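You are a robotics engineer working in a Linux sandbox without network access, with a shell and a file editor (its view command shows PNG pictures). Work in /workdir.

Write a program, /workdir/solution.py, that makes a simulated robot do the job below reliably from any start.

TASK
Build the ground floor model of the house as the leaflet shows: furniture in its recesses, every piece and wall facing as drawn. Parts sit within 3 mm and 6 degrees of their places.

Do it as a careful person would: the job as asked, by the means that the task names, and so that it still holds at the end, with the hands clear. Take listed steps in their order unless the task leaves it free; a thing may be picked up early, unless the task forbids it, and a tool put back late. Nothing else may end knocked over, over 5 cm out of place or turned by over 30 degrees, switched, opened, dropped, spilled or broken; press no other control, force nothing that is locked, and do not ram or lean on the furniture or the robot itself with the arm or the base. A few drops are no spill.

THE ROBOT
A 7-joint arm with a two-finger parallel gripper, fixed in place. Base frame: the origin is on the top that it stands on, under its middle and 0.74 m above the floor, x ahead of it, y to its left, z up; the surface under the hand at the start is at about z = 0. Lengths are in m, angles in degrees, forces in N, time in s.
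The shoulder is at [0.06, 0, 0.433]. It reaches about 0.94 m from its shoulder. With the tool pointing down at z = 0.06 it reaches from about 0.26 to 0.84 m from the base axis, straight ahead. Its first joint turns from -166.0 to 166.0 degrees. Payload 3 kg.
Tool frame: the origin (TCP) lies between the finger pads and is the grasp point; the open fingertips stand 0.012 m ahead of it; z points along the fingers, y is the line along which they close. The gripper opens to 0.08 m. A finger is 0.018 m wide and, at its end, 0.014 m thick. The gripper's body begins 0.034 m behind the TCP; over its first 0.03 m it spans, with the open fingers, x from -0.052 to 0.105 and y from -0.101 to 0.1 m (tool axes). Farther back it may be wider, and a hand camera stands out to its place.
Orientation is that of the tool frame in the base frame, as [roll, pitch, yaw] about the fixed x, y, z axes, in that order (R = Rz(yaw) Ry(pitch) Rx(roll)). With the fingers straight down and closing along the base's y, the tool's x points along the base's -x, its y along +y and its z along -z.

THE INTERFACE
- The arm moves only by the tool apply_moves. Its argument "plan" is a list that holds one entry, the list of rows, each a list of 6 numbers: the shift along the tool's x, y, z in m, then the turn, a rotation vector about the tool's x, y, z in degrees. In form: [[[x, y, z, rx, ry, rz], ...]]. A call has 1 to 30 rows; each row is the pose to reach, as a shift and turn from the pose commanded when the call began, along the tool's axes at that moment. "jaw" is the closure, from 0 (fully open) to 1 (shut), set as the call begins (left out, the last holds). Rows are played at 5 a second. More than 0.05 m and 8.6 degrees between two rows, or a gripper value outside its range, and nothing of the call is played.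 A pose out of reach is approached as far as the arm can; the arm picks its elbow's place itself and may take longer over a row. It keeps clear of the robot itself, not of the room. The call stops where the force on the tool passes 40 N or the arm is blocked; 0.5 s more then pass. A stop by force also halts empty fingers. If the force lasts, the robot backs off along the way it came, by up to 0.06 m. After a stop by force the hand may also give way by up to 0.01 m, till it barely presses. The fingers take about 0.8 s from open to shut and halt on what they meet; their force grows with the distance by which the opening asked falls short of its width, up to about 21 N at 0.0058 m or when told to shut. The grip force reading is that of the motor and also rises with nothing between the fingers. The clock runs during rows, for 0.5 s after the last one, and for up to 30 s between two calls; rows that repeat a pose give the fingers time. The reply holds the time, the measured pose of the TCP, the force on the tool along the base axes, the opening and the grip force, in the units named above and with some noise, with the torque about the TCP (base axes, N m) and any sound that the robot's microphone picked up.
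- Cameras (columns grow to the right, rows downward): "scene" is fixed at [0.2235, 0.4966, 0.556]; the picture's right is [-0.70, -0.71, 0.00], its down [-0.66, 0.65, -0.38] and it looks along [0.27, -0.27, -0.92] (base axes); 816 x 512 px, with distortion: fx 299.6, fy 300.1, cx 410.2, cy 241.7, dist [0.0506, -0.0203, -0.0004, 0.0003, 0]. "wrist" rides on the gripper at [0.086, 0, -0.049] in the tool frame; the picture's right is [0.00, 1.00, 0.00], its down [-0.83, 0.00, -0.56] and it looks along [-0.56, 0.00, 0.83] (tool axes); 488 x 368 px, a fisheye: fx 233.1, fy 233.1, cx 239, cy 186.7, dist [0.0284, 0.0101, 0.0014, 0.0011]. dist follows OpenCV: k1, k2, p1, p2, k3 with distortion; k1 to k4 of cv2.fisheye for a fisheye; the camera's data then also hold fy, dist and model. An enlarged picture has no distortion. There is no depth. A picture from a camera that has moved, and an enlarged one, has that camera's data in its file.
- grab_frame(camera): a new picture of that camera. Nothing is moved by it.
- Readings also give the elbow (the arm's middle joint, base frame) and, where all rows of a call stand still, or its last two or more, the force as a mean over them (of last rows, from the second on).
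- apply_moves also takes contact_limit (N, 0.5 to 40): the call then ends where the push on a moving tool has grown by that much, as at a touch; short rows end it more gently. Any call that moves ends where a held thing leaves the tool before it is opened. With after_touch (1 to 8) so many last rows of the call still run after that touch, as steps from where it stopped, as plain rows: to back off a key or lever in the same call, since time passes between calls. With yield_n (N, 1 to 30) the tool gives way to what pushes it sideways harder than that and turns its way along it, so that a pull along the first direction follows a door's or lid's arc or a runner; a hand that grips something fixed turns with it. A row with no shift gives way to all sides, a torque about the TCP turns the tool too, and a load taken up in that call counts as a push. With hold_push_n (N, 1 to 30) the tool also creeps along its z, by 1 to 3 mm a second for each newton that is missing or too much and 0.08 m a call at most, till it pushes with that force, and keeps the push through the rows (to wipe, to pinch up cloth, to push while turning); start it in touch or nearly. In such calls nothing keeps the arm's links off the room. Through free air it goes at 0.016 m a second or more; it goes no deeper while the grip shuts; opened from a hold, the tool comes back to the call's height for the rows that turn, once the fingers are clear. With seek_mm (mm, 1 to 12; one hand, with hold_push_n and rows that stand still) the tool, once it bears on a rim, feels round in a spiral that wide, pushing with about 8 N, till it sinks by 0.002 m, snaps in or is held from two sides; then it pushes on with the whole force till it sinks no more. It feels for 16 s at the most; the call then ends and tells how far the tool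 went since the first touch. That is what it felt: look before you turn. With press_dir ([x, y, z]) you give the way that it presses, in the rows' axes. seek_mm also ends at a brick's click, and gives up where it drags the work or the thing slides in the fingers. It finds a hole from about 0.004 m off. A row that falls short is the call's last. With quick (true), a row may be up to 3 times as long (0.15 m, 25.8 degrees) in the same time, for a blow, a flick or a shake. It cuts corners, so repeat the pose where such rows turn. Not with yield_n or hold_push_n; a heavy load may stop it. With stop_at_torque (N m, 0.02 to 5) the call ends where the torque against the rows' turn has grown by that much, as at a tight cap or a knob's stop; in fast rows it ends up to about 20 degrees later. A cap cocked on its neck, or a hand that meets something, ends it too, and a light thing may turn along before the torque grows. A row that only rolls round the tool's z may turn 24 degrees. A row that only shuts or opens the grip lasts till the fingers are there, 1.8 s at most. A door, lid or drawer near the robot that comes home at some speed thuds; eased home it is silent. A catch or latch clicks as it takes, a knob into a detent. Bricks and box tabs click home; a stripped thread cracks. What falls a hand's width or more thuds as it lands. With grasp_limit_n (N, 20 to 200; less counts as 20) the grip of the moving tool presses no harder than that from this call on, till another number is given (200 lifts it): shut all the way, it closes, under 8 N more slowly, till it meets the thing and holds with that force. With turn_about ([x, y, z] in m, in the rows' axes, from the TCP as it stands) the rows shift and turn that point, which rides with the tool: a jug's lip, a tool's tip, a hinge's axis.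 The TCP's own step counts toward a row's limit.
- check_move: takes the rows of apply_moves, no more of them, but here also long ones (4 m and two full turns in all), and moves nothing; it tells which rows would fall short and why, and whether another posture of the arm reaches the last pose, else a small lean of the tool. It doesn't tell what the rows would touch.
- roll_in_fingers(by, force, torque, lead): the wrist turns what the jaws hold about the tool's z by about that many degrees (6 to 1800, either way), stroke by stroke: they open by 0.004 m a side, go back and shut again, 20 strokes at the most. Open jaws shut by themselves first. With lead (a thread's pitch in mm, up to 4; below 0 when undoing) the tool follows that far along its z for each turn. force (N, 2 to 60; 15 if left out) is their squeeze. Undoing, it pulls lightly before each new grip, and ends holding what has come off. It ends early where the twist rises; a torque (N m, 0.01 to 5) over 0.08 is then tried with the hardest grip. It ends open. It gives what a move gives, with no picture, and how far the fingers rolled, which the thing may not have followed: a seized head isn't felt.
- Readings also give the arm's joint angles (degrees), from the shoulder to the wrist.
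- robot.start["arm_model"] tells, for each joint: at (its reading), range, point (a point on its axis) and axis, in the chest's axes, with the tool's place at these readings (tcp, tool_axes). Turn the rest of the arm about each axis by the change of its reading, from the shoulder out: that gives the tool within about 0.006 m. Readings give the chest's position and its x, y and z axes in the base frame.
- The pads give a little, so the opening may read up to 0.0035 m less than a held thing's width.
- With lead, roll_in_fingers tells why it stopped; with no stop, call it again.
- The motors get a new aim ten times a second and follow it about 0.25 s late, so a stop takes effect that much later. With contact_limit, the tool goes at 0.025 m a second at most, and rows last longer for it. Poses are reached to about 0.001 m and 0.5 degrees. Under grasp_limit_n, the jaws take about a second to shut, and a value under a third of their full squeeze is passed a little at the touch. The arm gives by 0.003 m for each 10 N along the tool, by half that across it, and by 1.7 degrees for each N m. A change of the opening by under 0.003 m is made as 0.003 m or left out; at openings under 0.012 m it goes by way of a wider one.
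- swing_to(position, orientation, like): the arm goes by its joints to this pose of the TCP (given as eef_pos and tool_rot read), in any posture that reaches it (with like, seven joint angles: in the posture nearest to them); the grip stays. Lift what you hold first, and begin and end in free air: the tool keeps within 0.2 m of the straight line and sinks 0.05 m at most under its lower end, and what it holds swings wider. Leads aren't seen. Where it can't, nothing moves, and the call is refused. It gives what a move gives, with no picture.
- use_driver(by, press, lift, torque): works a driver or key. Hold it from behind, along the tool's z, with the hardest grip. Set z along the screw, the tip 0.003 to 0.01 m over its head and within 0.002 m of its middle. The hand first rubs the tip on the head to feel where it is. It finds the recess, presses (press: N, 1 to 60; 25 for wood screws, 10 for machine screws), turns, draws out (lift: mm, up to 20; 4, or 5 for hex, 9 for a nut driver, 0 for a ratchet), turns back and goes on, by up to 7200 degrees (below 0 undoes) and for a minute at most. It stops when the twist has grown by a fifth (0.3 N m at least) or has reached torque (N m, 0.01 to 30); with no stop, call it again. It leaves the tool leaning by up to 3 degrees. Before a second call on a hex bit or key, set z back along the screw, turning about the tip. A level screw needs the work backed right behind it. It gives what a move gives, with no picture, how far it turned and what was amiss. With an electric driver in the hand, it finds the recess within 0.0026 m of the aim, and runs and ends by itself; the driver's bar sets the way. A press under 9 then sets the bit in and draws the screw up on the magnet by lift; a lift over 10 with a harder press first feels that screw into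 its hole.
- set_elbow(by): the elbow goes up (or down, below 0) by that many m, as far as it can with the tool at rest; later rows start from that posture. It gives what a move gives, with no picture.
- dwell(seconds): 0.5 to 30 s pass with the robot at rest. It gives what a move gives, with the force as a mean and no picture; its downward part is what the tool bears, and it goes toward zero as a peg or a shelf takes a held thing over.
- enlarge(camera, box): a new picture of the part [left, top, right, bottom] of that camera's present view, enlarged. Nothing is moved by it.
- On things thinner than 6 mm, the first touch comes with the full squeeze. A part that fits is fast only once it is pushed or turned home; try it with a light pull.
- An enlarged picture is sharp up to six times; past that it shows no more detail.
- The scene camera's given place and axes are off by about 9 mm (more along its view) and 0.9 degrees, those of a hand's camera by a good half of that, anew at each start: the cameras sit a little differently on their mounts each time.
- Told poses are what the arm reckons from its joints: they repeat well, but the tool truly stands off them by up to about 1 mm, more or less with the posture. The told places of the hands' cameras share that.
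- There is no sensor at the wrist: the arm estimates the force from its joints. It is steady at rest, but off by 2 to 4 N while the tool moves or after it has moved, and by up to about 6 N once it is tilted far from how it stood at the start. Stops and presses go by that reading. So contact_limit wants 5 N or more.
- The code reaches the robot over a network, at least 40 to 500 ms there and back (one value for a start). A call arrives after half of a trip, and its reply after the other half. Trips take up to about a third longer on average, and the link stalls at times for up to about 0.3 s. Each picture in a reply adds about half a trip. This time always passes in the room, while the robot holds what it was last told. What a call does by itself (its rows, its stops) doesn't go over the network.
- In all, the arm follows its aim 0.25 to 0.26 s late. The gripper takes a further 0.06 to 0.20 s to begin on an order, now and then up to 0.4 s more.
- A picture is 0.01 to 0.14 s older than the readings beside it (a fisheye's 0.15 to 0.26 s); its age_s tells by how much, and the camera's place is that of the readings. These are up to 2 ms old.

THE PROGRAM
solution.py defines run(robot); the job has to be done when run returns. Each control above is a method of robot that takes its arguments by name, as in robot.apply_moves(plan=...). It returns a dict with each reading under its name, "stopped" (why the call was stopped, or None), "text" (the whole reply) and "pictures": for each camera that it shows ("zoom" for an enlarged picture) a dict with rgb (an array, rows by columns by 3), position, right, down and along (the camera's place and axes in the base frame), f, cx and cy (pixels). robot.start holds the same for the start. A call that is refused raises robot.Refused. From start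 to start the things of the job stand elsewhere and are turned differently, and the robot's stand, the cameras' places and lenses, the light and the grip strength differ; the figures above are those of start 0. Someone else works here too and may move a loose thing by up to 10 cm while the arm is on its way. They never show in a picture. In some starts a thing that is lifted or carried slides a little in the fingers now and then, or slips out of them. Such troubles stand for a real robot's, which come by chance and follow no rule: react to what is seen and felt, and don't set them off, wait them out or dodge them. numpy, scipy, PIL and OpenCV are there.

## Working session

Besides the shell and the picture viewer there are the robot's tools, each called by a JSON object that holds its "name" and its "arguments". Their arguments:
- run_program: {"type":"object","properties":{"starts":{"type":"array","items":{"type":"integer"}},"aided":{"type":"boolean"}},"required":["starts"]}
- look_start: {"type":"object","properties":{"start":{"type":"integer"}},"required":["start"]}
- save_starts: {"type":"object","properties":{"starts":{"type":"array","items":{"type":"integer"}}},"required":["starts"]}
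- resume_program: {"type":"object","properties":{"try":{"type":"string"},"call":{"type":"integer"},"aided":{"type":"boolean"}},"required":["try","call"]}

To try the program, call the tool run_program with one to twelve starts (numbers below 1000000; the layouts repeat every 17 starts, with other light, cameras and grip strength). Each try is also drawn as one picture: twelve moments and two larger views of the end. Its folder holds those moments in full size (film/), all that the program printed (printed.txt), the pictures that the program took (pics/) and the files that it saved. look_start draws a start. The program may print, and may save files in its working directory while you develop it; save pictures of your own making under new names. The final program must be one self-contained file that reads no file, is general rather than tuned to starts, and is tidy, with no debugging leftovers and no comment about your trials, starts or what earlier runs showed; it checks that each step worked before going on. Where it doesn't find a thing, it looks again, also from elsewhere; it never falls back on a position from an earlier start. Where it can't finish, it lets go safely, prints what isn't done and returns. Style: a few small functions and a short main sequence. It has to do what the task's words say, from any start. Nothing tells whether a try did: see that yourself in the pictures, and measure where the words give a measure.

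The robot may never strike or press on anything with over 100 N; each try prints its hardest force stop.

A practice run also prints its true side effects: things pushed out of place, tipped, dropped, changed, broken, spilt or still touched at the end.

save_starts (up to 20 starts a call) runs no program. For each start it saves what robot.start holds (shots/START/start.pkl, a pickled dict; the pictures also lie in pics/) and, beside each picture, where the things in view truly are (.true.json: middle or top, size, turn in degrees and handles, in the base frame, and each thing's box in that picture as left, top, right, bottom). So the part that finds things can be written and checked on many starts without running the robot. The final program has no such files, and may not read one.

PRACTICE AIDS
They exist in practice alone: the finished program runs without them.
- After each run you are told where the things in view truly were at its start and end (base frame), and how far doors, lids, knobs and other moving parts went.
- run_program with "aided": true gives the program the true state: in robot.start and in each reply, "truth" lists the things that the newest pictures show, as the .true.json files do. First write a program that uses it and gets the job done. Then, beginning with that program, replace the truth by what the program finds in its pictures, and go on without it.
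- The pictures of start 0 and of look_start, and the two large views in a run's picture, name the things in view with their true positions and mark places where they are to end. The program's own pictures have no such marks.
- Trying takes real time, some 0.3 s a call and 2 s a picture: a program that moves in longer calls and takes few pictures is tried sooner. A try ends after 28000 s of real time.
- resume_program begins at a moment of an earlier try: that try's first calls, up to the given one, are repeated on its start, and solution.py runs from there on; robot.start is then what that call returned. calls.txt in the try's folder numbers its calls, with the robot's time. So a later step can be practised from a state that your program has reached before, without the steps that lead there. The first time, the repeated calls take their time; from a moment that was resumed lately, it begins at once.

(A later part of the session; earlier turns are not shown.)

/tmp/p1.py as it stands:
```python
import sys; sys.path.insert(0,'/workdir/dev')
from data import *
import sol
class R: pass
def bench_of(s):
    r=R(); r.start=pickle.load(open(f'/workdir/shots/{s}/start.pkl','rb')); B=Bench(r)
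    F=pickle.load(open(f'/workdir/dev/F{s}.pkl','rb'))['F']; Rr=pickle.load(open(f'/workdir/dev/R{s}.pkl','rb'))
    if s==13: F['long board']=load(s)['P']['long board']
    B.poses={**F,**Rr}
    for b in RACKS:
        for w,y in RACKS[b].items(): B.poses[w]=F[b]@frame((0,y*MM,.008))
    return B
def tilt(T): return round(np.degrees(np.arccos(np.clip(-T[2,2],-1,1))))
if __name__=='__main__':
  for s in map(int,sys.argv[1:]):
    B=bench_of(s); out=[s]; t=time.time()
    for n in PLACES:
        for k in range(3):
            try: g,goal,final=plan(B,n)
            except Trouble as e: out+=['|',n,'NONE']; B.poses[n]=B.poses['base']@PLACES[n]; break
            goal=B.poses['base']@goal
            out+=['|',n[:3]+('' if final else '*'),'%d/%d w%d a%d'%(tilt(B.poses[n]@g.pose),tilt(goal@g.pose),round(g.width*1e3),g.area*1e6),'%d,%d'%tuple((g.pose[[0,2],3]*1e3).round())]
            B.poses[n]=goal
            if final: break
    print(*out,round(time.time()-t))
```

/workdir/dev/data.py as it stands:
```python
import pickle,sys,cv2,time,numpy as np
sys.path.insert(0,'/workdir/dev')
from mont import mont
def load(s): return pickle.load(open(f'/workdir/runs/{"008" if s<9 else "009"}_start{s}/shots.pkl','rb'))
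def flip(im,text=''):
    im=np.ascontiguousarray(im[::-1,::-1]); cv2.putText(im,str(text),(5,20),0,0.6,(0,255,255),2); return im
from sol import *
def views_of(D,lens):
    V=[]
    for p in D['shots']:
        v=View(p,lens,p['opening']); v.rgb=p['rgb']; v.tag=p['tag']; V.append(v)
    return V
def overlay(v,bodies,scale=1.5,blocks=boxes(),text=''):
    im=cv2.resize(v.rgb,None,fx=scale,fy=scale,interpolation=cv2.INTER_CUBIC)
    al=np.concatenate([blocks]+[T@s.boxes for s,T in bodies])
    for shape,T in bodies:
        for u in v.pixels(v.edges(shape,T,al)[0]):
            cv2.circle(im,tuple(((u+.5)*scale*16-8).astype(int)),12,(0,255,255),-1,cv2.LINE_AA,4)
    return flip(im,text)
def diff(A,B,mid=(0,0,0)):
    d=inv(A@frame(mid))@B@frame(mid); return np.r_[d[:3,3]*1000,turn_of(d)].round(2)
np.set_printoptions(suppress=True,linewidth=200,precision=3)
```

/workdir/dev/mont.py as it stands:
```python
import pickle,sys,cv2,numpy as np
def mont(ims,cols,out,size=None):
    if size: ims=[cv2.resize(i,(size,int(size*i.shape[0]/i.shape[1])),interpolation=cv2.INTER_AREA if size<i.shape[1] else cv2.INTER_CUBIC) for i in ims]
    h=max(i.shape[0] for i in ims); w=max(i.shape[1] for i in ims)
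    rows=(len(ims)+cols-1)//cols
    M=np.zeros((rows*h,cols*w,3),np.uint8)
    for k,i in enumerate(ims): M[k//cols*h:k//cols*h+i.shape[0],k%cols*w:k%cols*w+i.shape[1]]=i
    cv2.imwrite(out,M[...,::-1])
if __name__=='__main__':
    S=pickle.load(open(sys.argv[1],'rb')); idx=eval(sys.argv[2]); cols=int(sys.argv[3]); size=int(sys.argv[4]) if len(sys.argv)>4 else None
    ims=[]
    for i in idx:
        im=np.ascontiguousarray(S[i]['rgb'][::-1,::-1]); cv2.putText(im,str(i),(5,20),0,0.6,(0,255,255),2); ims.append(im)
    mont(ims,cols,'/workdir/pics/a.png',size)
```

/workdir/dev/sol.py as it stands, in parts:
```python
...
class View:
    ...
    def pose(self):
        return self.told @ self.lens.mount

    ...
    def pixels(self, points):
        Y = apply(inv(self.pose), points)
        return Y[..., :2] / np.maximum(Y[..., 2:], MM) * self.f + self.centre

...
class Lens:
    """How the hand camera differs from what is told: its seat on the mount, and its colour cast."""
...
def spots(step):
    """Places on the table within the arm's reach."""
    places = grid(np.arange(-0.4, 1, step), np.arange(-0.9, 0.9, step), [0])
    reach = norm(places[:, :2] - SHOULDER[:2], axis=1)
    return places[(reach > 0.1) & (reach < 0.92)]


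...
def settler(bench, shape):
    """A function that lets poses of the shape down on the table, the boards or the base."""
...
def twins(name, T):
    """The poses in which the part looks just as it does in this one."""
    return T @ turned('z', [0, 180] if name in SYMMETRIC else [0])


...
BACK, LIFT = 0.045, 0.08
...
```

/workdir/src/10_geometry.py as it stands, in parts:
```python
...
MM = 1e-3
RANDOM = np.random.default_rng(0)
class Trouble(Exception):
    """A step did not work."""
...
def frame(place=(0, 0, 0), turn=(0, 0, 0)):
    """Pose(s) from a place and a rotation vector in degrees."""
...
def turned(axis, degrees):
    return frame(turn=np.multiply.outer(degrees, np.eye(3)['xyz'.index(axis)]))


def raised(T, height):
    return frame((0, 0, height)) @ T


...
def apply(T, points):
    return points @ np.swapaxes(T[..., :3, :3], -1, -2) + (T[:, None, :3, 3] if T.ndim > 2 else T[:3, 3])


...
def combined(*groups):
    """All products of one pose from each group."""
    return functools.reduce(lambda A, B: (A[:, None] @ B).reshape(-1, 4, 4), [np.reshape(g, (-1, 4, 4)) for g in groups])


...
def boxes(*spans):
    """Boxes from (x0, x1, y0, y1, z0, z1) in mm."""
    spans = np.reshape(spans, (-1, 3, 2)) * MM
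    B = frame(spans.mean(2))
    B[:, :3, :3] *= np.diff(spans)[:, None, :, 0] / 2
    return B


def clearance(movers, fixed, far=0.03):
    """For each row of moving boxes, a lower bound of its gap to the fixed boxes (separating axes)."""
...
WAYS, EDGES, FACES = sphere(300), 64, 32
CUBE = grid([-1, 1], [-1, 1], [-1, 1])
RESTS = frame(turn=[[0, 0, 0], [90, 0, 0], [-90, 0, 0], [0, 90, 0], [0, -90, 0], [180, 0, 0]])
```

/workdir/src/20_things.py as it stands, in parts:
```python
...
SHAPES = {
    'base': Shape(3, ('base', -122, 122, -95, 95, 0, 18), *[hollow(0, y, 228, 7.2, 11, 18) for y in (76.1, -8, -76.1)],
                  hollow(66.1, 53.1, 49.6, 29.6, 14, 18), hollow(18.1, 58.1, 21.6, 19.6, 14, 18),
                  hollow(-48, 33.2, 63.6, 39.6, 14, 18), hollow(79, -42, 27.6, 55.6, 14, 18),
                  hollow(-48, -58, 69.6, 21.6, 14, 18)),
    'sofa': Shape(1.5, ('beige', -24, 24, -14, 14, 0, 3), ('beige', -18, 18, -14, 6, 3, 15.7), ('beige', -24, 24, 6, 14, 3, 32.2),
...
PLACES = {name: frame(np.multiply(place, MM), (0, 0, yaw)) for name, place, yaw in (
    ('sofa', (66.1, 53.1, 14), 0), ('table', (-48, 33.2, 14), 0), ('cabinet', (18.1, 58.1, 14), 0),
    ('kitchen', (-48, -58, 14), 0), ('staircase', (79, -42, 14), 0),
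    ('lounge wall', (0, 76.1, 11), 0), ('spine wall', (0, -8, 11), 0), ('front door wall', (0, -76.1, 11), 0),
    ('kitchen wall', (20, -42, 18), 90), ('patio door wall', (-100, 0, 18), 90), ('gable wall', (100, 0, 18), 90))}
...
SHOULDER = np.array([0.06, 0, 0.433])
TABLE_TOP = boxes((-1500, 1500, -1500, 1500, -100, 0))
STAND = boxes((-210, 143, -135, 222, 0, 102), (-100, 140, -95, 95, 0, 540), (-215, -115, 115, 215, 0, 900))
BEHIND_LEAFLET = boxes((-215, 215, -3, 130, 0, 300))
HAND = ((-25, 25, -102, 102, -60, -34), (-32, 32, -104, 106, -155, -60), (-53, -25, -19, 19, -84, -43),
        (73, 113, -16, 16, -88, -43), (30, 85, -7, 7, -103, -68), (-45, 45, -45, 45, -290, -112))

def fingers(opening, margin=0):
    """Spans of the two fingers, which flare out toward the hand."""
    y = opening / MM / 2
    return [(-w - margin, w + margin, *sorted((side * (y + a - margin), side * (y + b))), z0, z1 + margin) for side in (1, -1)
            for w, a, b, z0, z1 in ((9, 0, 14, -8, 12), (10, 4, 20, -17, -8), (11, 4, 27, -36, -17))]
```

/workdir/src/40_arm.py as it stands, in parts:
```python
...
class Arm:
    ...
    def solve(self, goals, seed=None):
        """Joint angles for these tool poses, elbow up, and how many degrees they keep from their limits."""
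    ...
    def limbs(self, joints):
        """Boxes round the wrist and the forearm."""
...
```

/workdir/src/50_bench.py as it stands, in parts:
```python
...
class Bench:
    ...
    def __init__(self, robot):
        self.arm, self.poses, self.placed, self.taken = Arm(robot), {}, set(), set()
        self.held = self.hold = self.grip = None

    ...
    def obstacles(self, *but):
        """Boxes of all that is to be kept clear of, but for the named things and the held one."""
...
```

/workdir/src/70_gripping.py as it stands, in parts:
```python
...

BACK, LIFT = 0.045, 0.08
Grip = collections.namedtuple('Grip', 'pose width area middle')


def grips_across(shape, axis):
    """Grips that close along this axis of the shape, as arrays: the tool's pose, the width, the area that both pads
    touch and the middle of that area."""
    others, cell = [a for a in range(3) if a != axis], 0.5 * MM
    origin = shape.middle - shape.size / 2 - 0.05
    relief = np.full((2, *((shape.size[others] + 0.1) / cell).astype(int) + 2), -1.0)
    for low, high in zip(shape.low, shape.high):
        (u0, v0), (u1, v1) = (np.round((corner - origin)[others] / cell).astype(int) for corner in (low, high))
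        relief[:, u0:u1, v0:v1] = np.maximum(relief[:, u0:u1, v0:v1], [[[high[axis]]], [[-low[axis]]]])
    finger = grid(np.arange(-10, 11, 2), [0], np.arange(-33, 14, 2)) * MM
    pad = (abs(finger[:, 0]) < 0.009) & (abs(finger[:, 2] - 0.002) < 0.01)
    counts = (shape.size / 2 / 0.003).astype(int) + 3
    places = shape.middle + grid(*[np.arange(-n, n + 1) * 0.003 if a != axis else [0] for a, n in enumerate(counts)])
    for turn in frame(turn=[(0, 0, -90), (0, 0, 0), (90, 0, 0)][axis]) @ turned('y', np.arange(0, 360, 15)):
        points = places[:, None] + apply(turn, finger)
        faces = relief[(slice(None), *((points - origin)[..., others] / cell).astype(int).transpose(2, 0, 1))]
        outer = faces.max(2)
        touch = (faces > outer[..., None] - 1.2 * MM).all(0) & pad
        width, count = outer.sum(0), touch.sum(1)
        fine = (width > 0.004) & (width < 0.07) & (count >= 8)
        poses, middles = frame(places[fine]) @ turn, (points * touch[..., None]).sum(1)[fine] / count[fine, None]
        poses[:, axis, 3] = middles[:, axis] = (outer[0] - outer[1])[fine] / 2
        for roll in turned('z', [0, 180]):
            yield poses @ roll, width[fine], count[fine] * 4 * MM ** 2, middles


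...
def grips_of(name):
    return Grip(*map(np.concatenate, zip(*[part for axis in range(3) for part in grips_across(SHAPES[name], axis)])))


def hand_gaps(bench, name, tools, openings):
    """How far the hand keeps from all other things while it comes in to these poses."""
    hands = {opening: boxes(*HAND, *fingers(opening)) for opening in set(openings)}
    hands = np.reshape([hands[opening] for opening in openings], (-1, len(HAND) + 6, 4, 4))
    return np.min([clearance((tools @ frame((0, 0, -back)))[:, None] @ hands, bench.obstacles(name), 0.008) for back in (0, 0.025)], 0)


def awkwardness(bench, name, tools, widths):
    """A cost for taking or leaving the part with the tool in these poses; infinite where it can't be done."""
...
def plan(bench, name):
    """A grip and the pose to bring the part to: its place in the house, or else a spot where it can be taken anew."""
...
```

View /workdir/pics/a.png

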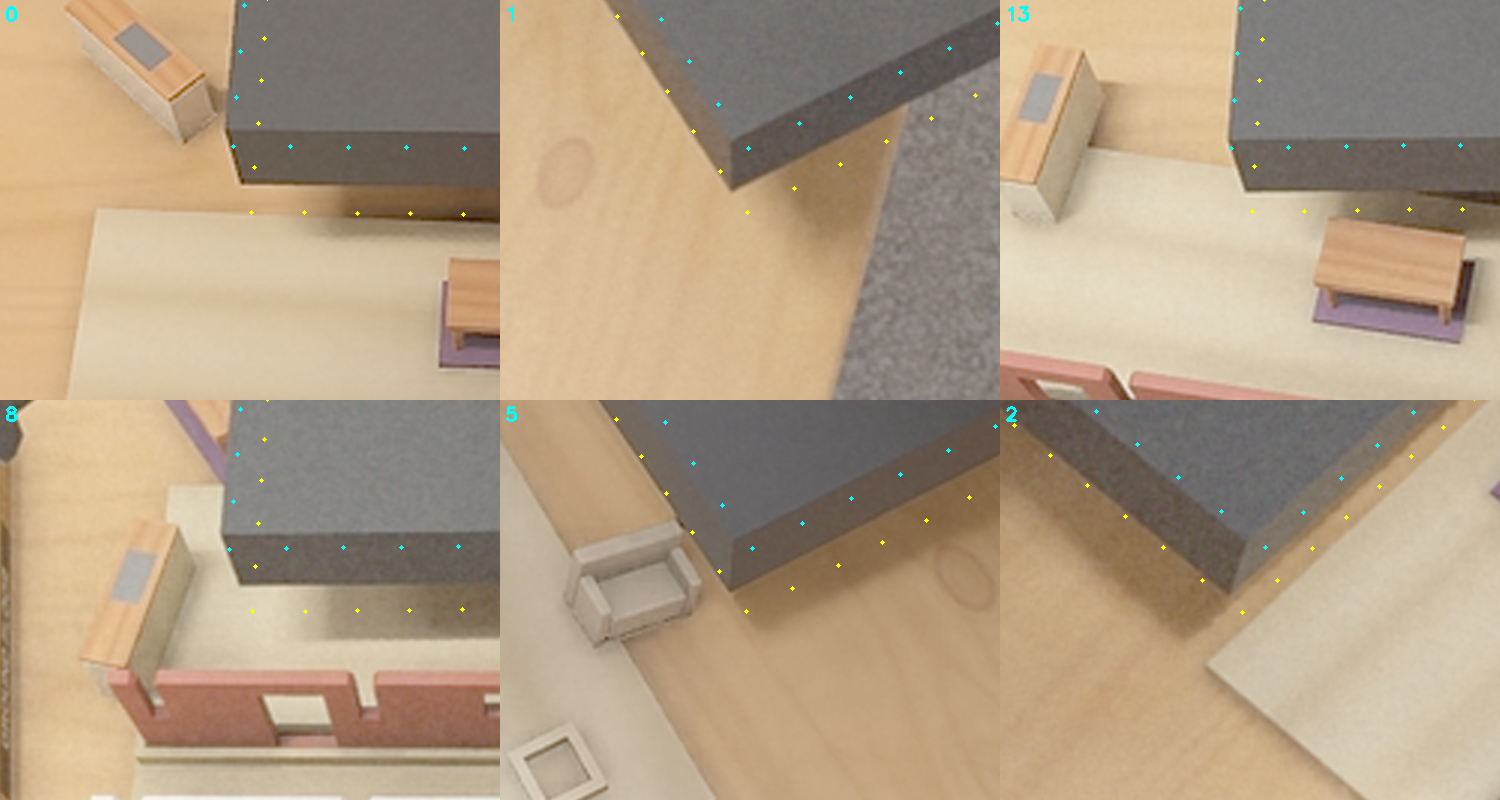

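```bash
cd /workdir && cat > /tmp/v3.py <<'E'
import sys; sys.path.insert(0,'/workdir/dev')
from data import *
top={0:(225,128),1:(232,142),13:(228,139),8:(222,135),5:(232,141),2:(247,139)}
bot={0:(241,183),1:(232,190),13:(246,190),8:(238,184),5:(230,192),2:(230,195)}
for name,C in (('top',top),('bot',bot)):
  obs=[]
  for s,(x,y) in C.items():
    D=load(s); L=Lens(); Q=pickle.load(open(f'dev/F{s}.pkl','rb')); L.mount=Q['mount']; A=views_of(D,L)
    v=min(A[:7],key=lambda v:norm(v.pixels(np.array([.143,.222,.08]))-v.centre))
    u=(v.pixels(np.array([.143,.222,.07]))*3).astype(int)
    p=np.array([u[0]-250+499-x,u[1]-200+399-y])/3-.33; obs.append((v,p))
  r=least_squares(lambda X:np.concatenate([v.pixels(X)-p for v,p in obs]),[.14,.22,.1]); print(name,r.x*1000,r.fun)
E
python3 /tmp/v3.py
```

```text
top [145.815 215.834 101.05 ] [-0.39  -1.403  0.183  0.693  1.105  1.548 -0.309 -0.074 -1.173  0.35   0.452 -1.085]
bot [145.859 215.892  68.247] [-0.063 -0.862  0.038 -0.349  1.583  1.399 -1.147 -0.598 -0.739  0.436  0.461  0.024]
```

```bash
cd /workdir && python3 - <<'E'
s=open('src/20_things.py').read()
s=s.replace("STAND = boxes((-210, 143, -135, 222, 0, 102), (-100, 140, -95, 95, 0, 540), (-215, -115, 115, 215, 0, 900))",
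"""STAND = boxes((-210, 146, -135, 216, 67, 101), (-125, 125, -125, 125, 0, 67), (-100, 135, -95, 95, 100, 540),
              (-215, -115, 115, 215, 100, 900))""")
a=s.index("HAND = ("); b=s.index("def fingers")
s=s[:a]+"""HAND = ((-22, 22, -102, 102, -50, -34), (-27, 27, -102, 102, -80, -50), (-32, 32, -104, 106, -155, -80),
        (-52, -25, -18, 18, -83, -44), (74, 113, -15, 15, -87, -45), (30, 85, -7, 7, -103, -68), (-45, 45, -45, 45, -290, -112))


"""+s[b:]
open('src/20_things.py','w').write(s)
s=open('src/70_gripping.py').read()
s=s.replace("turned('y', np.arange(0, 360, 15))","turned('y', np.arange(0, 360, 7.5))")
open('src/70_gripping.py','w').write(s)
E
./build; cat > /tmp/p2.py <<'E'
import sys; sys.path.insert(0,'/tmp')
from p1 import *
for s,n in ((0,'table'),(2,'table'),(4,'table'),(8,'table'),(11,'table'),(13,'table'),(14,'table'),(16,'table'),(1,'sofa'),(3,'sofa'),(5,'sofa'),(15,'sofa'),(7,'kitchen'),(5,'staircase')):
    B=bench_of(s); g=grips_of(n); T=B.poses[n]; tools=T@g.pose
    for m in PLACES:
        if m==n: break
        del B.poses[m]
    i=np.flatnonzero(-tools[:,2,2]>0.1)
    gp=np.concatenate([hand_gaps(B,n,tools[k],g.width[k]+.007) for k in np.array_split(i,len(i)//500+1)])
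    ok=i[gp>.001]; print(s,n,len(i),'clear',len(ok),'max %.1f'%(gp.max()*1e3),end=' ')
    if len(ok):
        c=awkwardness(B,n,tools[ok],g.width[ok]); j,sp=B.arm.solve(tools[ok]); print('ik',(sp>3).sum(),'all',np.isfinite(c).sum(),'tilts',sorted(set(tilt(t) for t in tools[ok]))[::3],end=' ')
        k=ok[np.isfinite(c)]
        if len(k): print(sorted(set(tilt(t) for t in tools[k])),g.area[k].max()*1e6,end='')
    print()
E
time python3 /tmp/p2.py
```

```text
0 table 17424 clear 70 max 8.0 ik 70 all 50 tilts [16] [16, 23, 31] 88.0
2 table 17424 clear 130 max 8.0 ik 127 all 0 tilts [0, 15, 37] 
4 table 17424 clear 35 max 7.1 ik 35 all 21 tilts [16] [23, 31] 88.0
8 table 17424 clear 0 max -3.3 
11 table 17424 clear 4 max 2.8 ik 4 all 0 tilts [16] 
13 table 17122 clear 1 max 1.2 ik 1 all 0 tilts [20] 
14 table 17424 clear 25 max 5.9 ik 25 all 8 tilts [16, 38] [23, 31] 88.0
16 table 17424 clear 45 max 7.5 ik 45 all 27 tilts [16] [24, 31] 88.0
1 sofa 20366 clear 0 max -1.1 
3 sofa 20734 clear 641 max 8.0 ik 420 all 47 tilts [2, 15, 37] [37, 45, 52] 168.0
5 sofa 26470 clear 55 max 8.0 ik 39 all 0 tilts [10, 32] 
15 sofa 20734 clear 169 max 8.0 ik 160 all 4 tilts [1, 15] [30] 52.0
7 kitchen 27180 clear 129 max 8.0 ik 129 all 85 tilts [9, 31, 60] [24, 31, 45, 53, 60, 68, 75] 316.0
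5 staircase 22870 clear 89 max 8.0 ik 62 all 14 tilts [8, 31, 53] [46, 53, 61] 48.0
real	1m24.296s
user	1m20.916s
sys	0m3.483s
```

```bash
cd /workdir && cat > /tmp/p3.py <<'E'
import sys; sys.path.insert(0,'/tmp')
from p1 import *
for s,n in ((2,'table'),(5,'sofa'),(15,'sofa'),(3,'sofa'),(11,'table')):
    B=bench_of(s); g=grips_of(n); T=B.poses[n]; tools=T@g.pose
    i=np.flatnonzero(-tools[:,2,2]>0.1)
    gp=np.concatenate([hand_gaps(B,n,tools[k],g.width[k]+.007) for k in np.array_split(i,len(i)//500+1)])
    ok=i[gp>.002]; ok=ok[np.linspace(0,len(ok)-1,5).astype(int)]
    j,sp=B.arm.solve(tools[ok]); ob=B.obstacles(n); L=B.arm.limbs(j)
    for k in range(len(ok)):
        gs=np.array([[clearance(L[k:k+1,a:a+1],ob[b:b+1])[0] for b in range(len(ob))] for a in range(2)])
        print(s,n,tilt(tools[ok[k]]),j[k].round(),sp[k].round(),gs.argmin(1),(gs.min(1)*1e3).round(),[B.arm.solve(p[None],j[k])[1][0].round() for p in (tools[ok[k]]@frame((0,0,-BACK)),raised(tools[ok[k]],LIFT))])
print(B.arm.least,B.arm.most)
E
time python3 /tmp/p3.py
```

```text
2 table 37 [105.  36.   2. 147.  17.  34.   0.] 27.0 [4 4] [ 6. 21.] [np.float64(28.0), np.float64(21.0)]
2 table 22 [104.  33.   6. 156.  20.  13.   0.] 18.0 [4 4] [-22.   8.] [np.float64(17.0), np.float64(11.0)]
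2 table 15 [101.  33.   9. 161.  13.   1.   6.] 13.0 [4 4] [-15.   9.] [np.float64(11.0), np.float64(7.0)]
2 table 7 [ 103.   34.    6.  161.    5.   -8. -167.] 13.0 [4 4] [-8. 16.] [np.float64(9.0), np.float64(5.0)]
2 table 8 [ 116.   41.   -4.  164.    0.  -32. -157.] 1.0 [3 4] [-19. -10.] [np.float64(4.0), np.float64(1.0)]
5 sofa 39 [ 41.  34.   7. 159.  64.  29. -19.] 15.0 [3 0] [-0. 30.] [np.float64(12.0), np.float64(4.0)]
5 sofa 25 [  39.   33.   15.  161.   86.   13. -213.] -4.0 [3 0] [ 4. 30.] [np.float64(7.0), np.float64(-99.0)]
5 sofa 25 [ 36.  35.  19. 160.  89.  10. -36.] 14.0 [3 0] [ 3. 30.] [np.float64(8.0), np.float64(0.0)]
5 sofa 17 [ 12.  42.  29. 171.  25. -18.  15.] 3.0 [3 3] [-50. -14.] [np.float64(-99.0), np.float64(-99.0)]
5 sofa 10 [ 31.  40.  12. 174.  -0. -27.  42.] -99.0 [3 3] [-56. -33.] [np.float64(-99.0), np.float64(-99.0)]
15 sofa 30 [  44.   31.    1.  156.    3.   24. -181.] 18.0 [0 0] [30. 30.] [np.float64(18.0), np.float64(12.0)]
15 sofa 23 [ 44.  30.   2. 161.   4.  12.  -2.] 13.0 [0 0] [30. 30.] [np.float64(12.0), np.float64(7.0)]
15 sofa 15 [ 43.  31.   2. 163.   3.   2.  -1.] 11.0 [0 0] [30. 30.] [np.float64(9.0), np.float64(4.0)]
15 sofa 8 [  43.   34.    2.  169.    0.  -14. -179.] 5.0 [3 3] [-8.  0.] [np.float64(1.0), np.float64(-99.0)]
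15 sofa 7 [  45.   42.    0.  171.   -0.  -33. -177.] -99.0 [3 3] [-44. -25.] [np.float64(-99.0), np.float64(-99.0)]
3 sofa 45 [ 25.  39.   4. 154.  23.  32.  -2.] 20.0 [0 0] [30. 30.] [np.float64(21.0), np.float64(12.0)]
3 sofa 22 [  18.   38.   11.  164.   15.    0. -173.] 10.0 [3 3] [16. 28.] [np.float64(8.0), np.float64(2.0)]
3 sofa 15 [  21.   41.    8.  169.    5.  -15. -162.] 5.0 [3 3] [-23.  -1.] [np.float64(1.0), np.float64(-99.0)]
3 sofa 7 [  31.   46.    3.  172.    1.  -30. -154.] 2.0 [3 3] [-60. -28.] [np.float64(-99.0), np.float64(-99.0)]
3 sofa 8 [  47.   50.   -6.  174.    2.  -33. -145.] -99.0 [3 3] [-94. -49.] [np.float64(-99.0), np.float64(-99.0)]
11 table 24 [ 82.  31.  -7. 159. -19.  13.   0.] 15.0 [0 0] [30. 30.] [np.float64(14.0), np.float64(8.0)]
11 table 24 [ 82.  31.  -7. 159. -19.  13.   0.] 15.0 [0 0] [30. 30.] [np.float64(14.0), np.float64(8.0)]
11 table 16 [ 85.  33.  -9. 162. -12.   1.  -6.] 12.0 [0 0] [30. 30.] [np.float64(9.0), np.float64(5.0)]
11 table 16 [ 85.  33.  -9. 162. -12.   1.  -6.] 12.0 [0 0] [30. 30.] [np.float64(9.0), np.float64(5.0)]
11 table 16 [ 85.  32.  -9. 163. -12.   1.  -6.] 11.0 [0 0] [30. 30.] [np.float64(9.0), np.float64(5.0)]
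[-164.  -99. -164.    6. -164.  -33. -209.] [164.  99. 164. 174. 164. 179. 119.]
real	0m34.156s
user	0m32.465s
sys	0m1.859s
```

{"name": "save_starts", "arguments": {"starts": [17,30,170011]}}

```text
shots/17: start.pkl, pics/000_scene.true.json, pics/000_wrist.true.json
shots/30: start.pkl, pics/000_scene.true.json, pics/000_wrist.true.json
shots/170011: start.pkl, pics/000_scene.true.json, pics/000_wrist.true.json
```

```bash
cd /workdir && python3 -c "
import json
for a,b in ((0,17),(13,30),(11,170011)):
  for s in (a,b):
    d=json.load(open(f'shots/{s}/pics/000_scene.true.json'))
    print(s,[(t['name'][-7:],t['centre'][:2],t['yaw']) for t in (d if isinstance(d,list) else d['things']) if 'model' in t['name']])
"
```

```text
0 [('el base', [0.433, 0.259], 93.0), ('l table', [0.042, 0.244], -2.0), ('kitchen', [0.204, 0.121], -44.0), ('cabinet', [0.658, 0.139], -65.0), ('el sofa', [0.779, 0.154], -10.0), ('aircase', [0.78, 0.224], -6.0)]
17 [('el base', [0.433, 0.259], 93.0), ('l table', [0.042, 0.244], -2.0), ('kitchen', [0.204, 0.122], -44.0), ('cabinet', [0.658, 0.14], -65.0), ('el sofa', [0.779, 0.154], -10.0), ('aircase', [0.78, 0.224], -6.0)]
13 [('el base', [0.451, 0.279], -4.0), ('l table', [0.094, 0.228], -10.0), ('kitchen', [0.242, 0.158], 79.0), ('cabinet', [0.644, 0.249], 59.0), ('el sofa', [0.829, 0.209], -17.0), ('aircase', [0.65, 0.12], 135.0)]
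30 [('el base', [0.451, 0.279], -4.0), ('l table', [0.094, 0.228], -10.0), ('kitchen', [0.242, 0.158], 79.0), ('cabinet', [0.644, 0.249], 59.0), ('el sofa', [0.829, 0.209], -17.0), ('aircase', [0.65, 0.12], 135.0)]
11 [('el base', [0.484, 0.242], 0.0), ('l table', [0.126, 0.23], 6.0), ('kitchen', [0.271, 0.218], -74.0), ('cabinet', [0.782, 0.234], 76.0), ('el sofa', [0.771, 0.16], -30.0), ('aircase', [0.878, 0.157], -136.0)]
170011 [('el base', [0.484, 0.242], 0.0), ('l table', [0.126, 0.23], 6.0), ('kitchen', [0.271, 0.217], -74.0), ('cabinet', [0.782, 0.233], 76.0), ('el sofa', [0.771, 0.16], -30.0), ('aircase', [0.878, 0.157], -136.0)]
```

```bash
cd /workdir && python3 - <<'E'
import json,numpy as np,cv2
d=json.load(open('start0/pics/000_scene.json')); print({k:v for k,v in d.items() if k!='rgb'})
K=np.array([[299.6,0,410.2],[0,300.1,241.7],[0,0,1]]); R=np.c_[d['right'],d['down'],d['along']]
for p in ((765,400),(790,365),(800,432),(781,400),(800,385)):
    n=cv2.undistortPoints(np.float32([[p]]),K,np.array([0.0506,-0.0203,-0.0004,0.0003,0]))[0,0]; r=R@[*n,1]; print(p,(d['position']+r*(0.101-d['position'][2])/r[2]).round(3))
E
cat > /tmp/v4.py <<'E'
import sys; sys.path.insert(0,'/workdir/dev')
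from data import *
ims=[]
for s,k in ((0,4),(2,4),(4,4)):
    D=load(s); L=Lens(); Q=pickle.load(open(f'dev/F{s}.pkl','rb')); L.mount=Q['mount']; A=views_of(D,L)
    v=min(A[:7],key=lambda v:norm(v.pixels(np.array([-.165,.165,.1]))-v.centre))
    im=(255*(v.rgb/255.)**.5).astype('u1')
    for z in (.101,.2):
      for a in np.arange(0,6.28,.3): cv2.circle(im,tuple(v.pixels(np.array([-.14+.03*np.cos(a),.16+.03*np.sin(a),z])).astype(int)),1,(0,255,255),-1)
    ims.append(cv2.resize(flip(im,s),(488,488)))
cv2.imwrite('pics/a.png',np.hstack(ims)[...,::-1])
E
python3 /tmp/v4.py
```

```text
{'position': [0.2235, 0.4966, 0.556], 'right': [-0.7026, -0.7116, 0.0], 'down': [-0.6576, 0.6494, -0.3819], 'along': [0.2718, -0.2684, -0.9242], 'f': 299.6, 'cx': 410.2, 'cy': 241.7, 'fy': 300.1, 'dist': [0.0506, -0.0203, -0.0004, 0.0003, 0], 'model': 'radial', 'age_s': 0.026}
(765, 400) [-0.131  0.191  0.101]
(790, 365) [-0.139  0.123  0.101]
(800, 432) [-0.181  0.194  0.101]
(781, 400) [-0.147  0.175  0.101]
(800, 385) [-0.159  0.138  0.101]
```

View /workdir/pics/a.png

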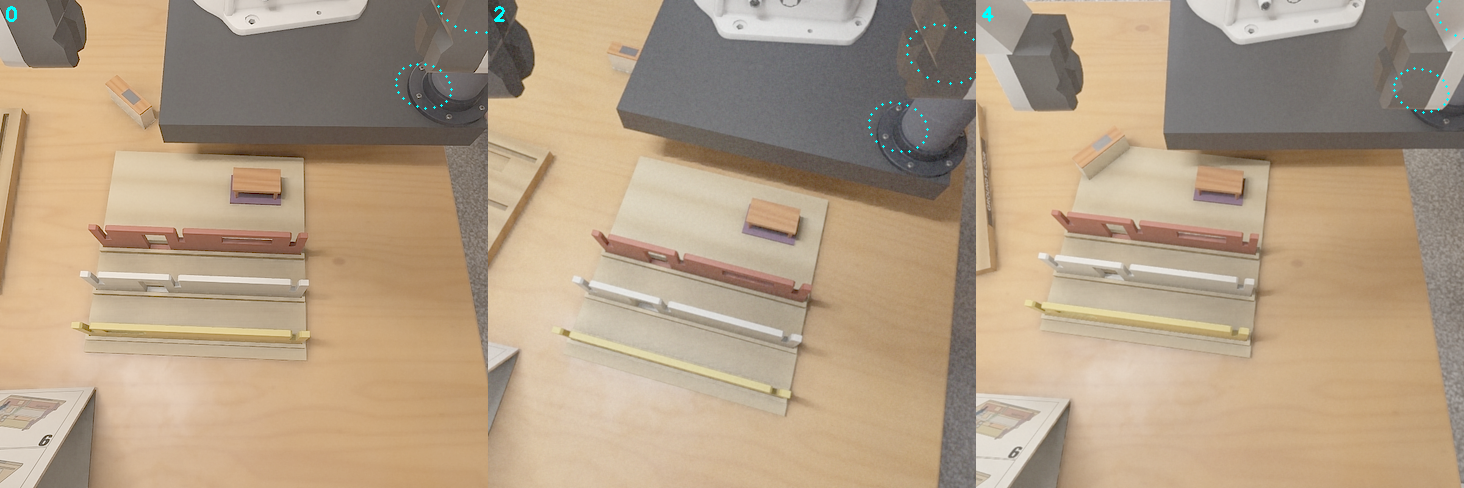

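```bash
cd /workdir && python3 - <<'E'
s=open('src/20_things.py').read()
a=s.index("STAND = boxes("); b=s.index("BEHIND_LEAFLET")
s=s[:a]+"""# The robot's plate with its foot, the robot's own column, and the pole beside it.
STAND = boxes((-210, 146, -135, 216, 67, 101), (-125, 125, -125, 125, 0, 67), (-100, 135, -95, 95, 100, 130),
              (-70, 130, -75, 75, 130, 245), (-5, 125, -65, 65, 245, 540), (-196, -130, 132, 198, 100, 900))
"""+s[b:]
open('src/20_things.py','w').write(s)
s=open('src/70_gripping.py').read()
s=s.replace("BACK, LIFT = 0.045, 0.08\nGrip = collections.namedtuple('Grip', 'pose width area middle')",
"""UP, HOVER = np.array([0, 0, 1.0]), 0.08
Grip = collections.namedtuple('Grip', 'pose width opening area middle')
Plan = collections.namedtuple('Plan', 'cost grip goal final way_in way_up way_out')""")
a=s.index("def grips_across"); b=s.index("    others, cell")
s=s[:a]+'''def grips_across(shape, axis):
    """Grips that close along this axis of the shape, in batches. Their area is what both pads touch, round its middle."""
'''+s[b:]
s=s.replace("yield poses @ roll, width[fine], count[fine] * 4 * MM ** 2, middles","yield Grip(poses @ roll, width[fine], width[fine] + 0.007, count[fine] * 4 * MM ** 2, middles)")
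a=s.index("def hand_gaps")
s=s[:a]+'''def skewed(grips, T):
    """Grips that come in askew, so that the part at T turns on the table as the fingers close."""
    skew = RANDOM.choice([-45, -35, -25, -15, 15, 25, 35, 45], len(grips.width))
    opening = (grips.width + 0.018 * np.sin(np.radians(abs(skew)))) / np.cos(np.radians(skew)) + 0.009
    poses = frame(grips.middle, np.outer(skew, T[2, :3])) @ frame(-grips.middle) @ grips.pose
    skewed_grips = Grip(poses, grips.width, np.ceil(opening * 500) / 500, grips.area * 10 / abs(skew), grips.middle)
    return Grip(*(values[opening < 0.078] for values in skewed_grips))


def hands_at(tools, openings):
    hands = {opening: boxes(*HAND, *fingers(opening)) for opening in set(openings)}
    return tools[:, None] @ np.reshape([hands[opening] for opening in openings], (-1, len(HAND) + 6, 4, 4))


def posture_cost(bench, tools, obstacles):
    """How strained the arm is with the tool in these poses; infinite where it can't be there."""
    joints, spare = bench.arm.solve(tools)
    clear = clearance(bench.arm.limbs(joints), obstacles, 0.007) > 0.006
    return np.where(clear & (spare > 3), 15 / np.maximum(spare, 3) + abs(joints[:, 4]) / 40, np.inf)


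def awkwardness(bench, name, tools, openings):
    """A cost for having the open hand round the part in these poses."""
    obstacles, cost = bench.obstacles(name), np.full(len(tools), np.inf)
    gaps = clearance(hands_at(tools, openings), obstacles, 0.006)
    fine = gaps > 1.5 * MM
    if fine.any():
        cost[fine] = 0.012 / gaps[fine] - 2 + posture_cost(bench, tools[fine], obstacles)
    return cost


def free_way(bench, name, T, grip, loaded):
    """The best straight way from this grip on the part at T into free air, with the part or without; or None."""
    tool, part, others = T @ grip.pose, T @ SHAPES[name].boxes, bench.obstacles(name)
    usual = UP if loaded else -tool[:3, 2]
    for ways in (usual[None], WAYS[WAYS[:, 2] > 0.25]):
        shifts = frame(ways[:, None] * np.array([[6], [14], [24], [36], [50]]) * MM).reshape(-1, 1, 4, 4)
        gaps = clearance(shifts @ hands_at(tool[None], [grip.opening]), others if loaded else np.r_[others, part], 0.006)
        if loaded:
            gaps = np.minimum(gaps, clearance(shifts @ part, others, 0.006) + 0.003)
        gaps = gaps.reshape(len(ways), -1).min(1)
        cost = 4 * norm(ways - usual, axis=1) + 0.012 / np.maximum(gaps, MM) + posture_cost(bench, frame(ways * 0.05) @ tool, others)
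        cost[gaps < 1.5 * MM] = np.inf
        if np.isfinite(cost.min()):
            return ways[cost.argmin()] * 0.05
    return None


def grip_costs(shape, grips, T, goal, final):
    """A cost for each grip by how firm it is and how far it leans; infinite if it comes from the side or below."""
    taking, leaving = np.degrees(np.arccos(np.clip([-(pose @ grips.pose)[:, 2, 2] for pose in (T, goal)], -1, 1)))
    lever = norm(((grips.middle - shape.middle) @ goal[:3, :3].T)[:, :2], axis=1)
    unseen = np.maximum(0, apply(inv(grips.pose), apply(shape.hull[0], CUBE))[..., 0].max(1) - 0.086)
    firmness = 400 * MM ** 2 / grips.area + norm(grips.middle - grips.pose[:, :3, 3], axis=1) / 0.004 + lever / 0.01
    low = ((shape.middle - grips.pose[:, :3, 3]) @ goal[:3, :3].T)[:, 2] / 0.03
    lean = (taking / 30) ** 2 + (leaving / 8 + (leaving / 30) ** 2 if final else 5 + (leaving / 40) ** 2)
    return np.where(np.maximum(taking, leaving) < 80, firmness + low + lean + unseen / 0.004, np.inf)


def best_plan(bench, name, grips, goals, final, best):
    """Improves on the best plan so far with these grips and goals. The goals differ only in heading."""
    shape, T = SHAPES[name], bench.poses[name]
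    cost = grip_costs(shape, grips, T, goals[0], final) + RANDOM.uniform(0, 0.01 + 2 * bench.failures[name], len(grips.width))
    order = np.argsort(cost)
    for batch in np.array_split(order, len(order) // 400 + 1):
        batch = batch[cost[batch] < best.cost - 1]
        if not len(batch):
            break
        batch = batch[clearance(hands_at(grips.pose[batch], grips.opening[batch] + 0.003), shape.boxes, 0.004) > 0.003]
        taking = cost[batch] + awkwardness(bench, name, T @ grips.pose[batch], grips.opening[batch])
        kept = np.argsort(taking)[:min((taking < best.cost).sum(), 800 // len(goals))]
        batch, taking = batch[kept], taking[kept]
        total = np.array([taking + awkwardness(bench, name, goal @ grips.pose[batch], grips.opening[batch]) for goal in goals])
        for i in np.argsort(total.min(0))[:12]:
            if total[:, i].min() < best.cost:
                grip, goal = Grip(*(values[batch[i]] for values in grips)), goals[total[:, i].argmin()]
                ways = [free_way(bench, name, pose, grip, loaded) for pose, loaded in ((T, False), (T, True), (goal, False))]
                if all(way is not None for way in ways) and bench.arm.solve(raised(goal @ grip.pose, HOVER)[None])[1] > 2:
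                    best = Plan(total[:, i].min(), grip, inv(bench.poses['base']) @ goal, final, *ways)
    return best


def free_spot(bench, name):
    """An open place on the table at an easy reach."""
    places = spots(0.02)
    room = clearance(frame(places + [0, 0, 0.07])[:, None] @ boxes((-1, 1, -1, 1, -65, 0)), bench.obstacles(name)[1:], 0.13)
    beside_base = norm(places - bench.poses['base'][:3, 3], axis=1)
    return places[(abs(norm(places[:, :2] - SHOULDER[:2], axis=1) - 0.45) + beside_base / 2 - 3 * room).argmin()]


def plan_for(bench, name):
    """How to bring the part to its place in the house, or else to a spot where it can be taken better."""
    shape, grips, T = SHAPES[name], grips_of(name), bench.poses[name]
    best = best_plan(bench, name, grips, twins(name, bench.poses['base'] @ PLACES[name]), True, Plan(np.inf, *[None] * 6))
    for rest in RESTS[:5] if 'wall' not in name else ():
        goals = combined(frame(free_spot(bench, name)), turned('z', np.arange(0, 360, 45)), rest, frame(-shape.middle))
        for choice in (grips, skewed(grips, T)):
            best = best_plan(bench, name, choice, settler(bench, shape)(goals), False, best)
        if best.grip:
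            break
    if not best.grip:
        raise Trouble('there is no way to take hold of it')
    return best

'''
open('src/70_gripping.py','w').write(s)
s=open('src/50_bench.py').read()
s=s.replace("self.held = self.hold = self.grip = None","self.held, self.hold, self.failures = None, None, collections.Counter()")
open('src/50_bench.py','w').write(s)
s=open('/tmp/p1.py').read()
s=s.replace("try: g,goal,final=plan(B,n)","try: p=plan_for(B,n); g,goal,final=p.grip,p.goal,p.final")
s=s.replace("""'%d,%d'%tuple((g.pose[[0,2],3]*1e3).round())]""","""'%d,%d c%d'%(*(g.pose[[0,2],3]*1e3).round(),p.cost)+' skew'*int(g.opening-g.width>.0071)+' up%d'%np.degrees(np.arccos(p.way_up[2]/.05))*int(p.way_up[2]<.0499)]""")
open('/tmp/p1.py','w').write(s)
E
./build; time dev/par /tmp/p1.py
```

```text
0 | sof 18/0 w48 a276 0,22 c4 | tab 23/23 w56 a88 0,27 c11 | cab 0/0 w13 a320 0,50 c2 | kit* 30/30 w20 a226 -3,25 c12 skew | kit 0/0 w68 a359 0,25 c2 | sta 0/0 w26 a328 0,23 c3 | lou 0/0 w6 a359 -27,56 c4 | spi 0/0 w6 a359 -27,56 c4 | fro 0/0 w6 a216 -27,56 c6 | kit 1/0 w6 a216 0,52 c2 | pat 1/0 w6 a260 12,46 c3 | gab 1/0 w6 a359 12,46 c3 39
1 | sof* 30/31 w28 a16 -6,22 c41 skew up39 | sof 0/0 w48 a276 0,22 c3 | tab 7/7 w30 a80 -6,36 c11 | cab 7/8 w13 a320 0,41 c6 up44 | kit 0/0 w20 a359 0,25 c2 | sta 23/22 w26 a292 0,29 c11 up19 | lou 0/0 w6 a288 42,56 c5 | spi 0/0 w6 a260 30,56 c4 | fro 0/0 w6 a280 30,56 c5 | kit 0/0 w6 a216 0,52 c4 up24 | pat 0/0 w6 a260 12,46 c3 | gab 0/0 w6 a359 12,46 c3 18
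2 | sof 16/0 w48 a276 0,22 c4 | tab 0/0 w56 a72 0,30 c8 | cab 0/0 w13 a320 0,50 c1 | kit* 30/30 w20 a339 6,25 c11 up11 | kit 0/0 w68 a359 0,25 c2 | sta 1/0 w26 a328 0,23 c2 | lou 1/0 w6 a359 -27,56 c4 | spi 1/0 w6 a359 -27,56 c4 | fro 1/0 w6 a280 30,56 c5 | kit 1/0 w6 a216 0,52 c2 | pat 1/0 w6 a359 -27,46 c4 | gab 1/0 w6 a359 9,46 c6 9
3 | sof 22/23 w8 a176 -3,34 c12 up26 | tab 0/0 w56 a108 0,30 c6 | cab 0/0 w13 a320 0,41 c4 up44 | kit 0/0 w20 a359 0,25 c2 | sta 7/7 w26 a359 0,26 c8 up64 | lou 7/7 w6 a292 42,56 c8 | spi 15/15 w6 a212 39,56 c10 | fro 15/15 w6 a272 30,56 c10 | kit 0/0 w6 a216 0,52 c4 up14 | pat 0/0 w6 a260 12,46 c4 | gab 0/0 w6 a359 12,46 c3 10
4 | sof 0/0 w8 a216 0,31 c4 | tab 23/23 w56 a88 0,30 c10 | cab 1/0 w13 a320 0,50 c1 | kit 1/0 w20 a359 -9,25 c4 | sta 14/15 w26 a263 0,26 c8 | lou 1/0 w6 a359 -27,56 c5 | spi 1/0 w6 a260 30,56 c5 | fro 1/0 w6 a280 30,56 c5 | kit 1/0 w6 a216 0,52 c2 | pat 1/0 w6 a260 12,46 c3 | gab 8/7 w6 a343 12,49 c6 5
5 | sof* 25/38 w8 a168 0,34 c17 up26 | sof 0/0 w48 a276 0,22 c3 | tab 1/0 w56 a108 0,30 c5 | cab 0/0 w16 a280 0,50 c3 up26 | kit 0/0 w68 a359 0,25 c2 | sta* 38/37 w26 a144 1,29 c13 skew | sta 0/0 w26 a328 0,23 c3 | lou 1/0 w6 a288 42,56 c6 | spi 1/0 w6 a260 30,56 c4 | fro 1/0 w6 a280 30,56 c5 | kit 0/0 w6 a216 0,52 c4 up11 | pat 0/0 w6 a260 12,46 c3 | gab 0/0 w6 a359 12,46 c3 15
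6 | sof 1/0 w8 a216 3,31 c6 | tab 0/0 w56 a108 0,30 c5 | cab 0/0 w13 a320 0,50 c1 | kit 1/0 w20 a359 0,25 c4 up30 | sta 16/15 w26 a260 0,44 c8 | lou 0/0 w6 a359 -27,56 c4 | spi 0/0 w6 a359 -27,56 c4 | fro 0/0 w6 a179 -27,62 c7 | kit 0/0 w6 a216 0,52 c2 | pat 0/0 w6 a359 -27,46 c4 | gab 0/0 w6 a323 -48,49 c7 6
7 | sof 18/0 w48 a276 0,22 c4 | tab* 45/45 w56 a131 0,30 c14 | tab 0/0 w30 a108 0,30 c4 | cab 0/0 w13 a320 0,50 c2 | kit 16/15 w68 a179 0,34 c8 | sta* 16/75 w9 a40 9,59 c24 | sta 0/0 w26 a328 0,23 c3 | lou 0/0 w6 a288 42,56 c6 | spi 0/0 w6 a260 30,56 c5 | fro 0/0 w6 a168 33,64 c8 | kit 1/0 w6 a216 0,52 c2 | pat 1/0 w6 a260 12,46 c3 | gab 1/0 w6 a359 12,46 c3 9
8 | sof 1/0 w48 a276 0,22 c3 | tab* 53/52 w30 a29 -18,27 c27 skew | tab 0/0 w56 a108 0,30 c4 | cab 0/0 w16 a280 0,50 c2 | kit 8/8 w68 a156 0,28 c8 up32 | sta 0/0 w26 a328 0,23 c3 | lou 0/0 w6 a288 42,56 c6 | spi 0/0 w6 a164 33,64 c8 | fro 7/8 w6 a131 36,68 c16 | kit 1/0 w6 a216 0,52 c3 | pat 1/0 w6 a260 12,46 c3 | gab 1/0 w6 a359 12,46 c3 32
9 | sof 1/0 w8 a216 0,31 c4 | tab 1/0 w30 a108 0,36 c7 | cab 0/0 w13 a320 0,50 c1 | kit 8/8 w20 a343 -18,25 c8 up44 | sta 8/7 w26 a343 0,29 c5 | lou 0/0 w6 a359 -27,56 c4 | spi 0/0 w6 a359 -27,56 c4 | fro 0/0 w6 a144 45,58 c7 | kit 1/0 w6 a216 0,52 c2 | pat 1/0 w6 a359 -27,46 c5 | gab 7/8 w6 a343 12,49 c5 35
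10 | sof 3/0 w48 a212 0,25 c4 | tab 1/0 w30 a108 9,30 c6 | cab 0/0 w13 a320 0,50 c2 | kit 2/0 w20 a359 0,25 c3 | sta 13/0 w26 a328 0,23 c3 | lou 0/0 w6 a359 -27,56 c4 | spi 0/0 w6 a359 -27,56 c4 | fro 0/0 w6 a168 33,64 c8 | kit 1/0 w6 a216 0,52 c2 | pat 7/7 w6 a268 12,49 c4 | gab 15/15 w6 a312 15,49 c6 5
11 | sof 13/0 w48 a276 0,22 c3 | tab 16/15 w56 a59 0,36 c16 up16 | cab 0/0 w13 a320 0,50 c2 | kit 0/0 w20 a359 0,25 c2 | sta* 25/35 w26 a86 1,26 c14 skew | sta 0/0 w26 a328 0,23 c2 | lou 0/0 w6 a359 -27,56 c4 | spi 0/0 w6 a359 -27,56 c4 | fro 0/0 w6 a280 30,56 c5 | kit 1/0 w6 a216 0,52 c2 | pat 1/0 w6 a359 -27,46 c4 | gab 15/15 w6 a312 15,49 c7 14
12 | sof 0/0 w48 a276 0,22 c3 | tab 6/7 w30 a84 0,27 c7 | cab* 18/75 w13 a140 -12,50 c15 | cab 0/0 w13 a320 0,50 c1 | kit 0/0 w20 a252 0,31 c4 up22 | sta 8/8 w26 a359 0,35 c5 | lou 0/0 w6 a359 -27,56 c4 | spi 0/0 w6 a359 -27,56 c4 | fro 0/0 w6 a280 30,56 c5 | kit 1/0 w6 a216 0,52 c2 | pat 1/0 w6 a359 -27,46 c4 | gab 7/7 w6 a343 12,49 c6 11
13 | sof 8/8 w8 a176 -6,34 c7 | table NONE | cab 0/0 w13 a320 0,50 c1 | kit 15/15 w68 a283 0,28 c7 | sta* 23/68 w18 a40 9,50 c23 skew | sta 0/0 w26 a328 0,23 c2 | lou 0/0 w6 a359 -27,56 c4 | spi 0/0 w6 a359 -27,56 c4 | fro 0/0 w6 a280 30,56 c5 | kit 1/0 w6 a216 0,52 c2 | pat 1/0 w6 a359 -27,46 c4 | gab 8/8 w6 a343 12,49 c6 17
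14 | sof 2/0 w48 a276 0,22 c3 | tab 16/15 w56 a75 0,36 c12 up16 | cab 0/0 w13 a320 0,50 c1 | kit 24/23 w68 a320 0,25 c9 | sta* 30/30 w26 a237 0,32 c12 skew | sta 0/0 w26 a328 0,23 c2 | lou 0/0 w6 a359 -27,56 c4 | spi 0/0 w6 a359 -27,56 c4 | fro 0/0 w6 a280 30,56 c5 | kit 1/0 w6 a216 0,52 c2 | pat 1/0 w6 a359 -27,46 c4 | gab 15/15 w6 a312 15,49 c7 12
15 | sof 15/15 w8 a176 -6,34 c10 | tab 0/0 w56 a108 0,30 c4 | cab* 14/52 w16 a256 0,23 c11 | cab 0/0 w13 a320 0,50 c2 | kit 0/0 w20 a359 -3,25 c2 | sta 23/7 w26 a303 0,26 c8 | lou 0/0 w6 a263 45,56 c8 | spi 0/0 w6 a260 30,56 c4 | fro 0/0 w6 a280 30,56 c4 | kit 0/0 w6 a216 0,52 c4 up11 | pat 0/0 w6 a260 12,46 c3 | gab 0/0 w6 a359 12,46 c3 9
16 | sof 1/0 w8 a216 3,31 c5 | tab 24/23 w56 a88 0,27 c10 | cab* 25/68 w13 a136 12,50 c15 | cab 0/0 w13 a320 0,50 c2 | kit 1/0 w20 a359 0,25 c2 | sta 1/0 w26 a328 0,23 c2 | lou 1/0 w6 a359 -27,56 c4 | spi 1/0 w6 a359 -27,56 c4 | fro 1/0 w6 a131 -27,64 c7 | kit 1/0 w6 a224 -6,52 c3 | pat 1/0 w6 a359 -30,46 c5 | gab 1/0 w6 a288 -51,52 c8 8
real	2m24.227s
user	4m10.875s
sys	0m3.321s
```

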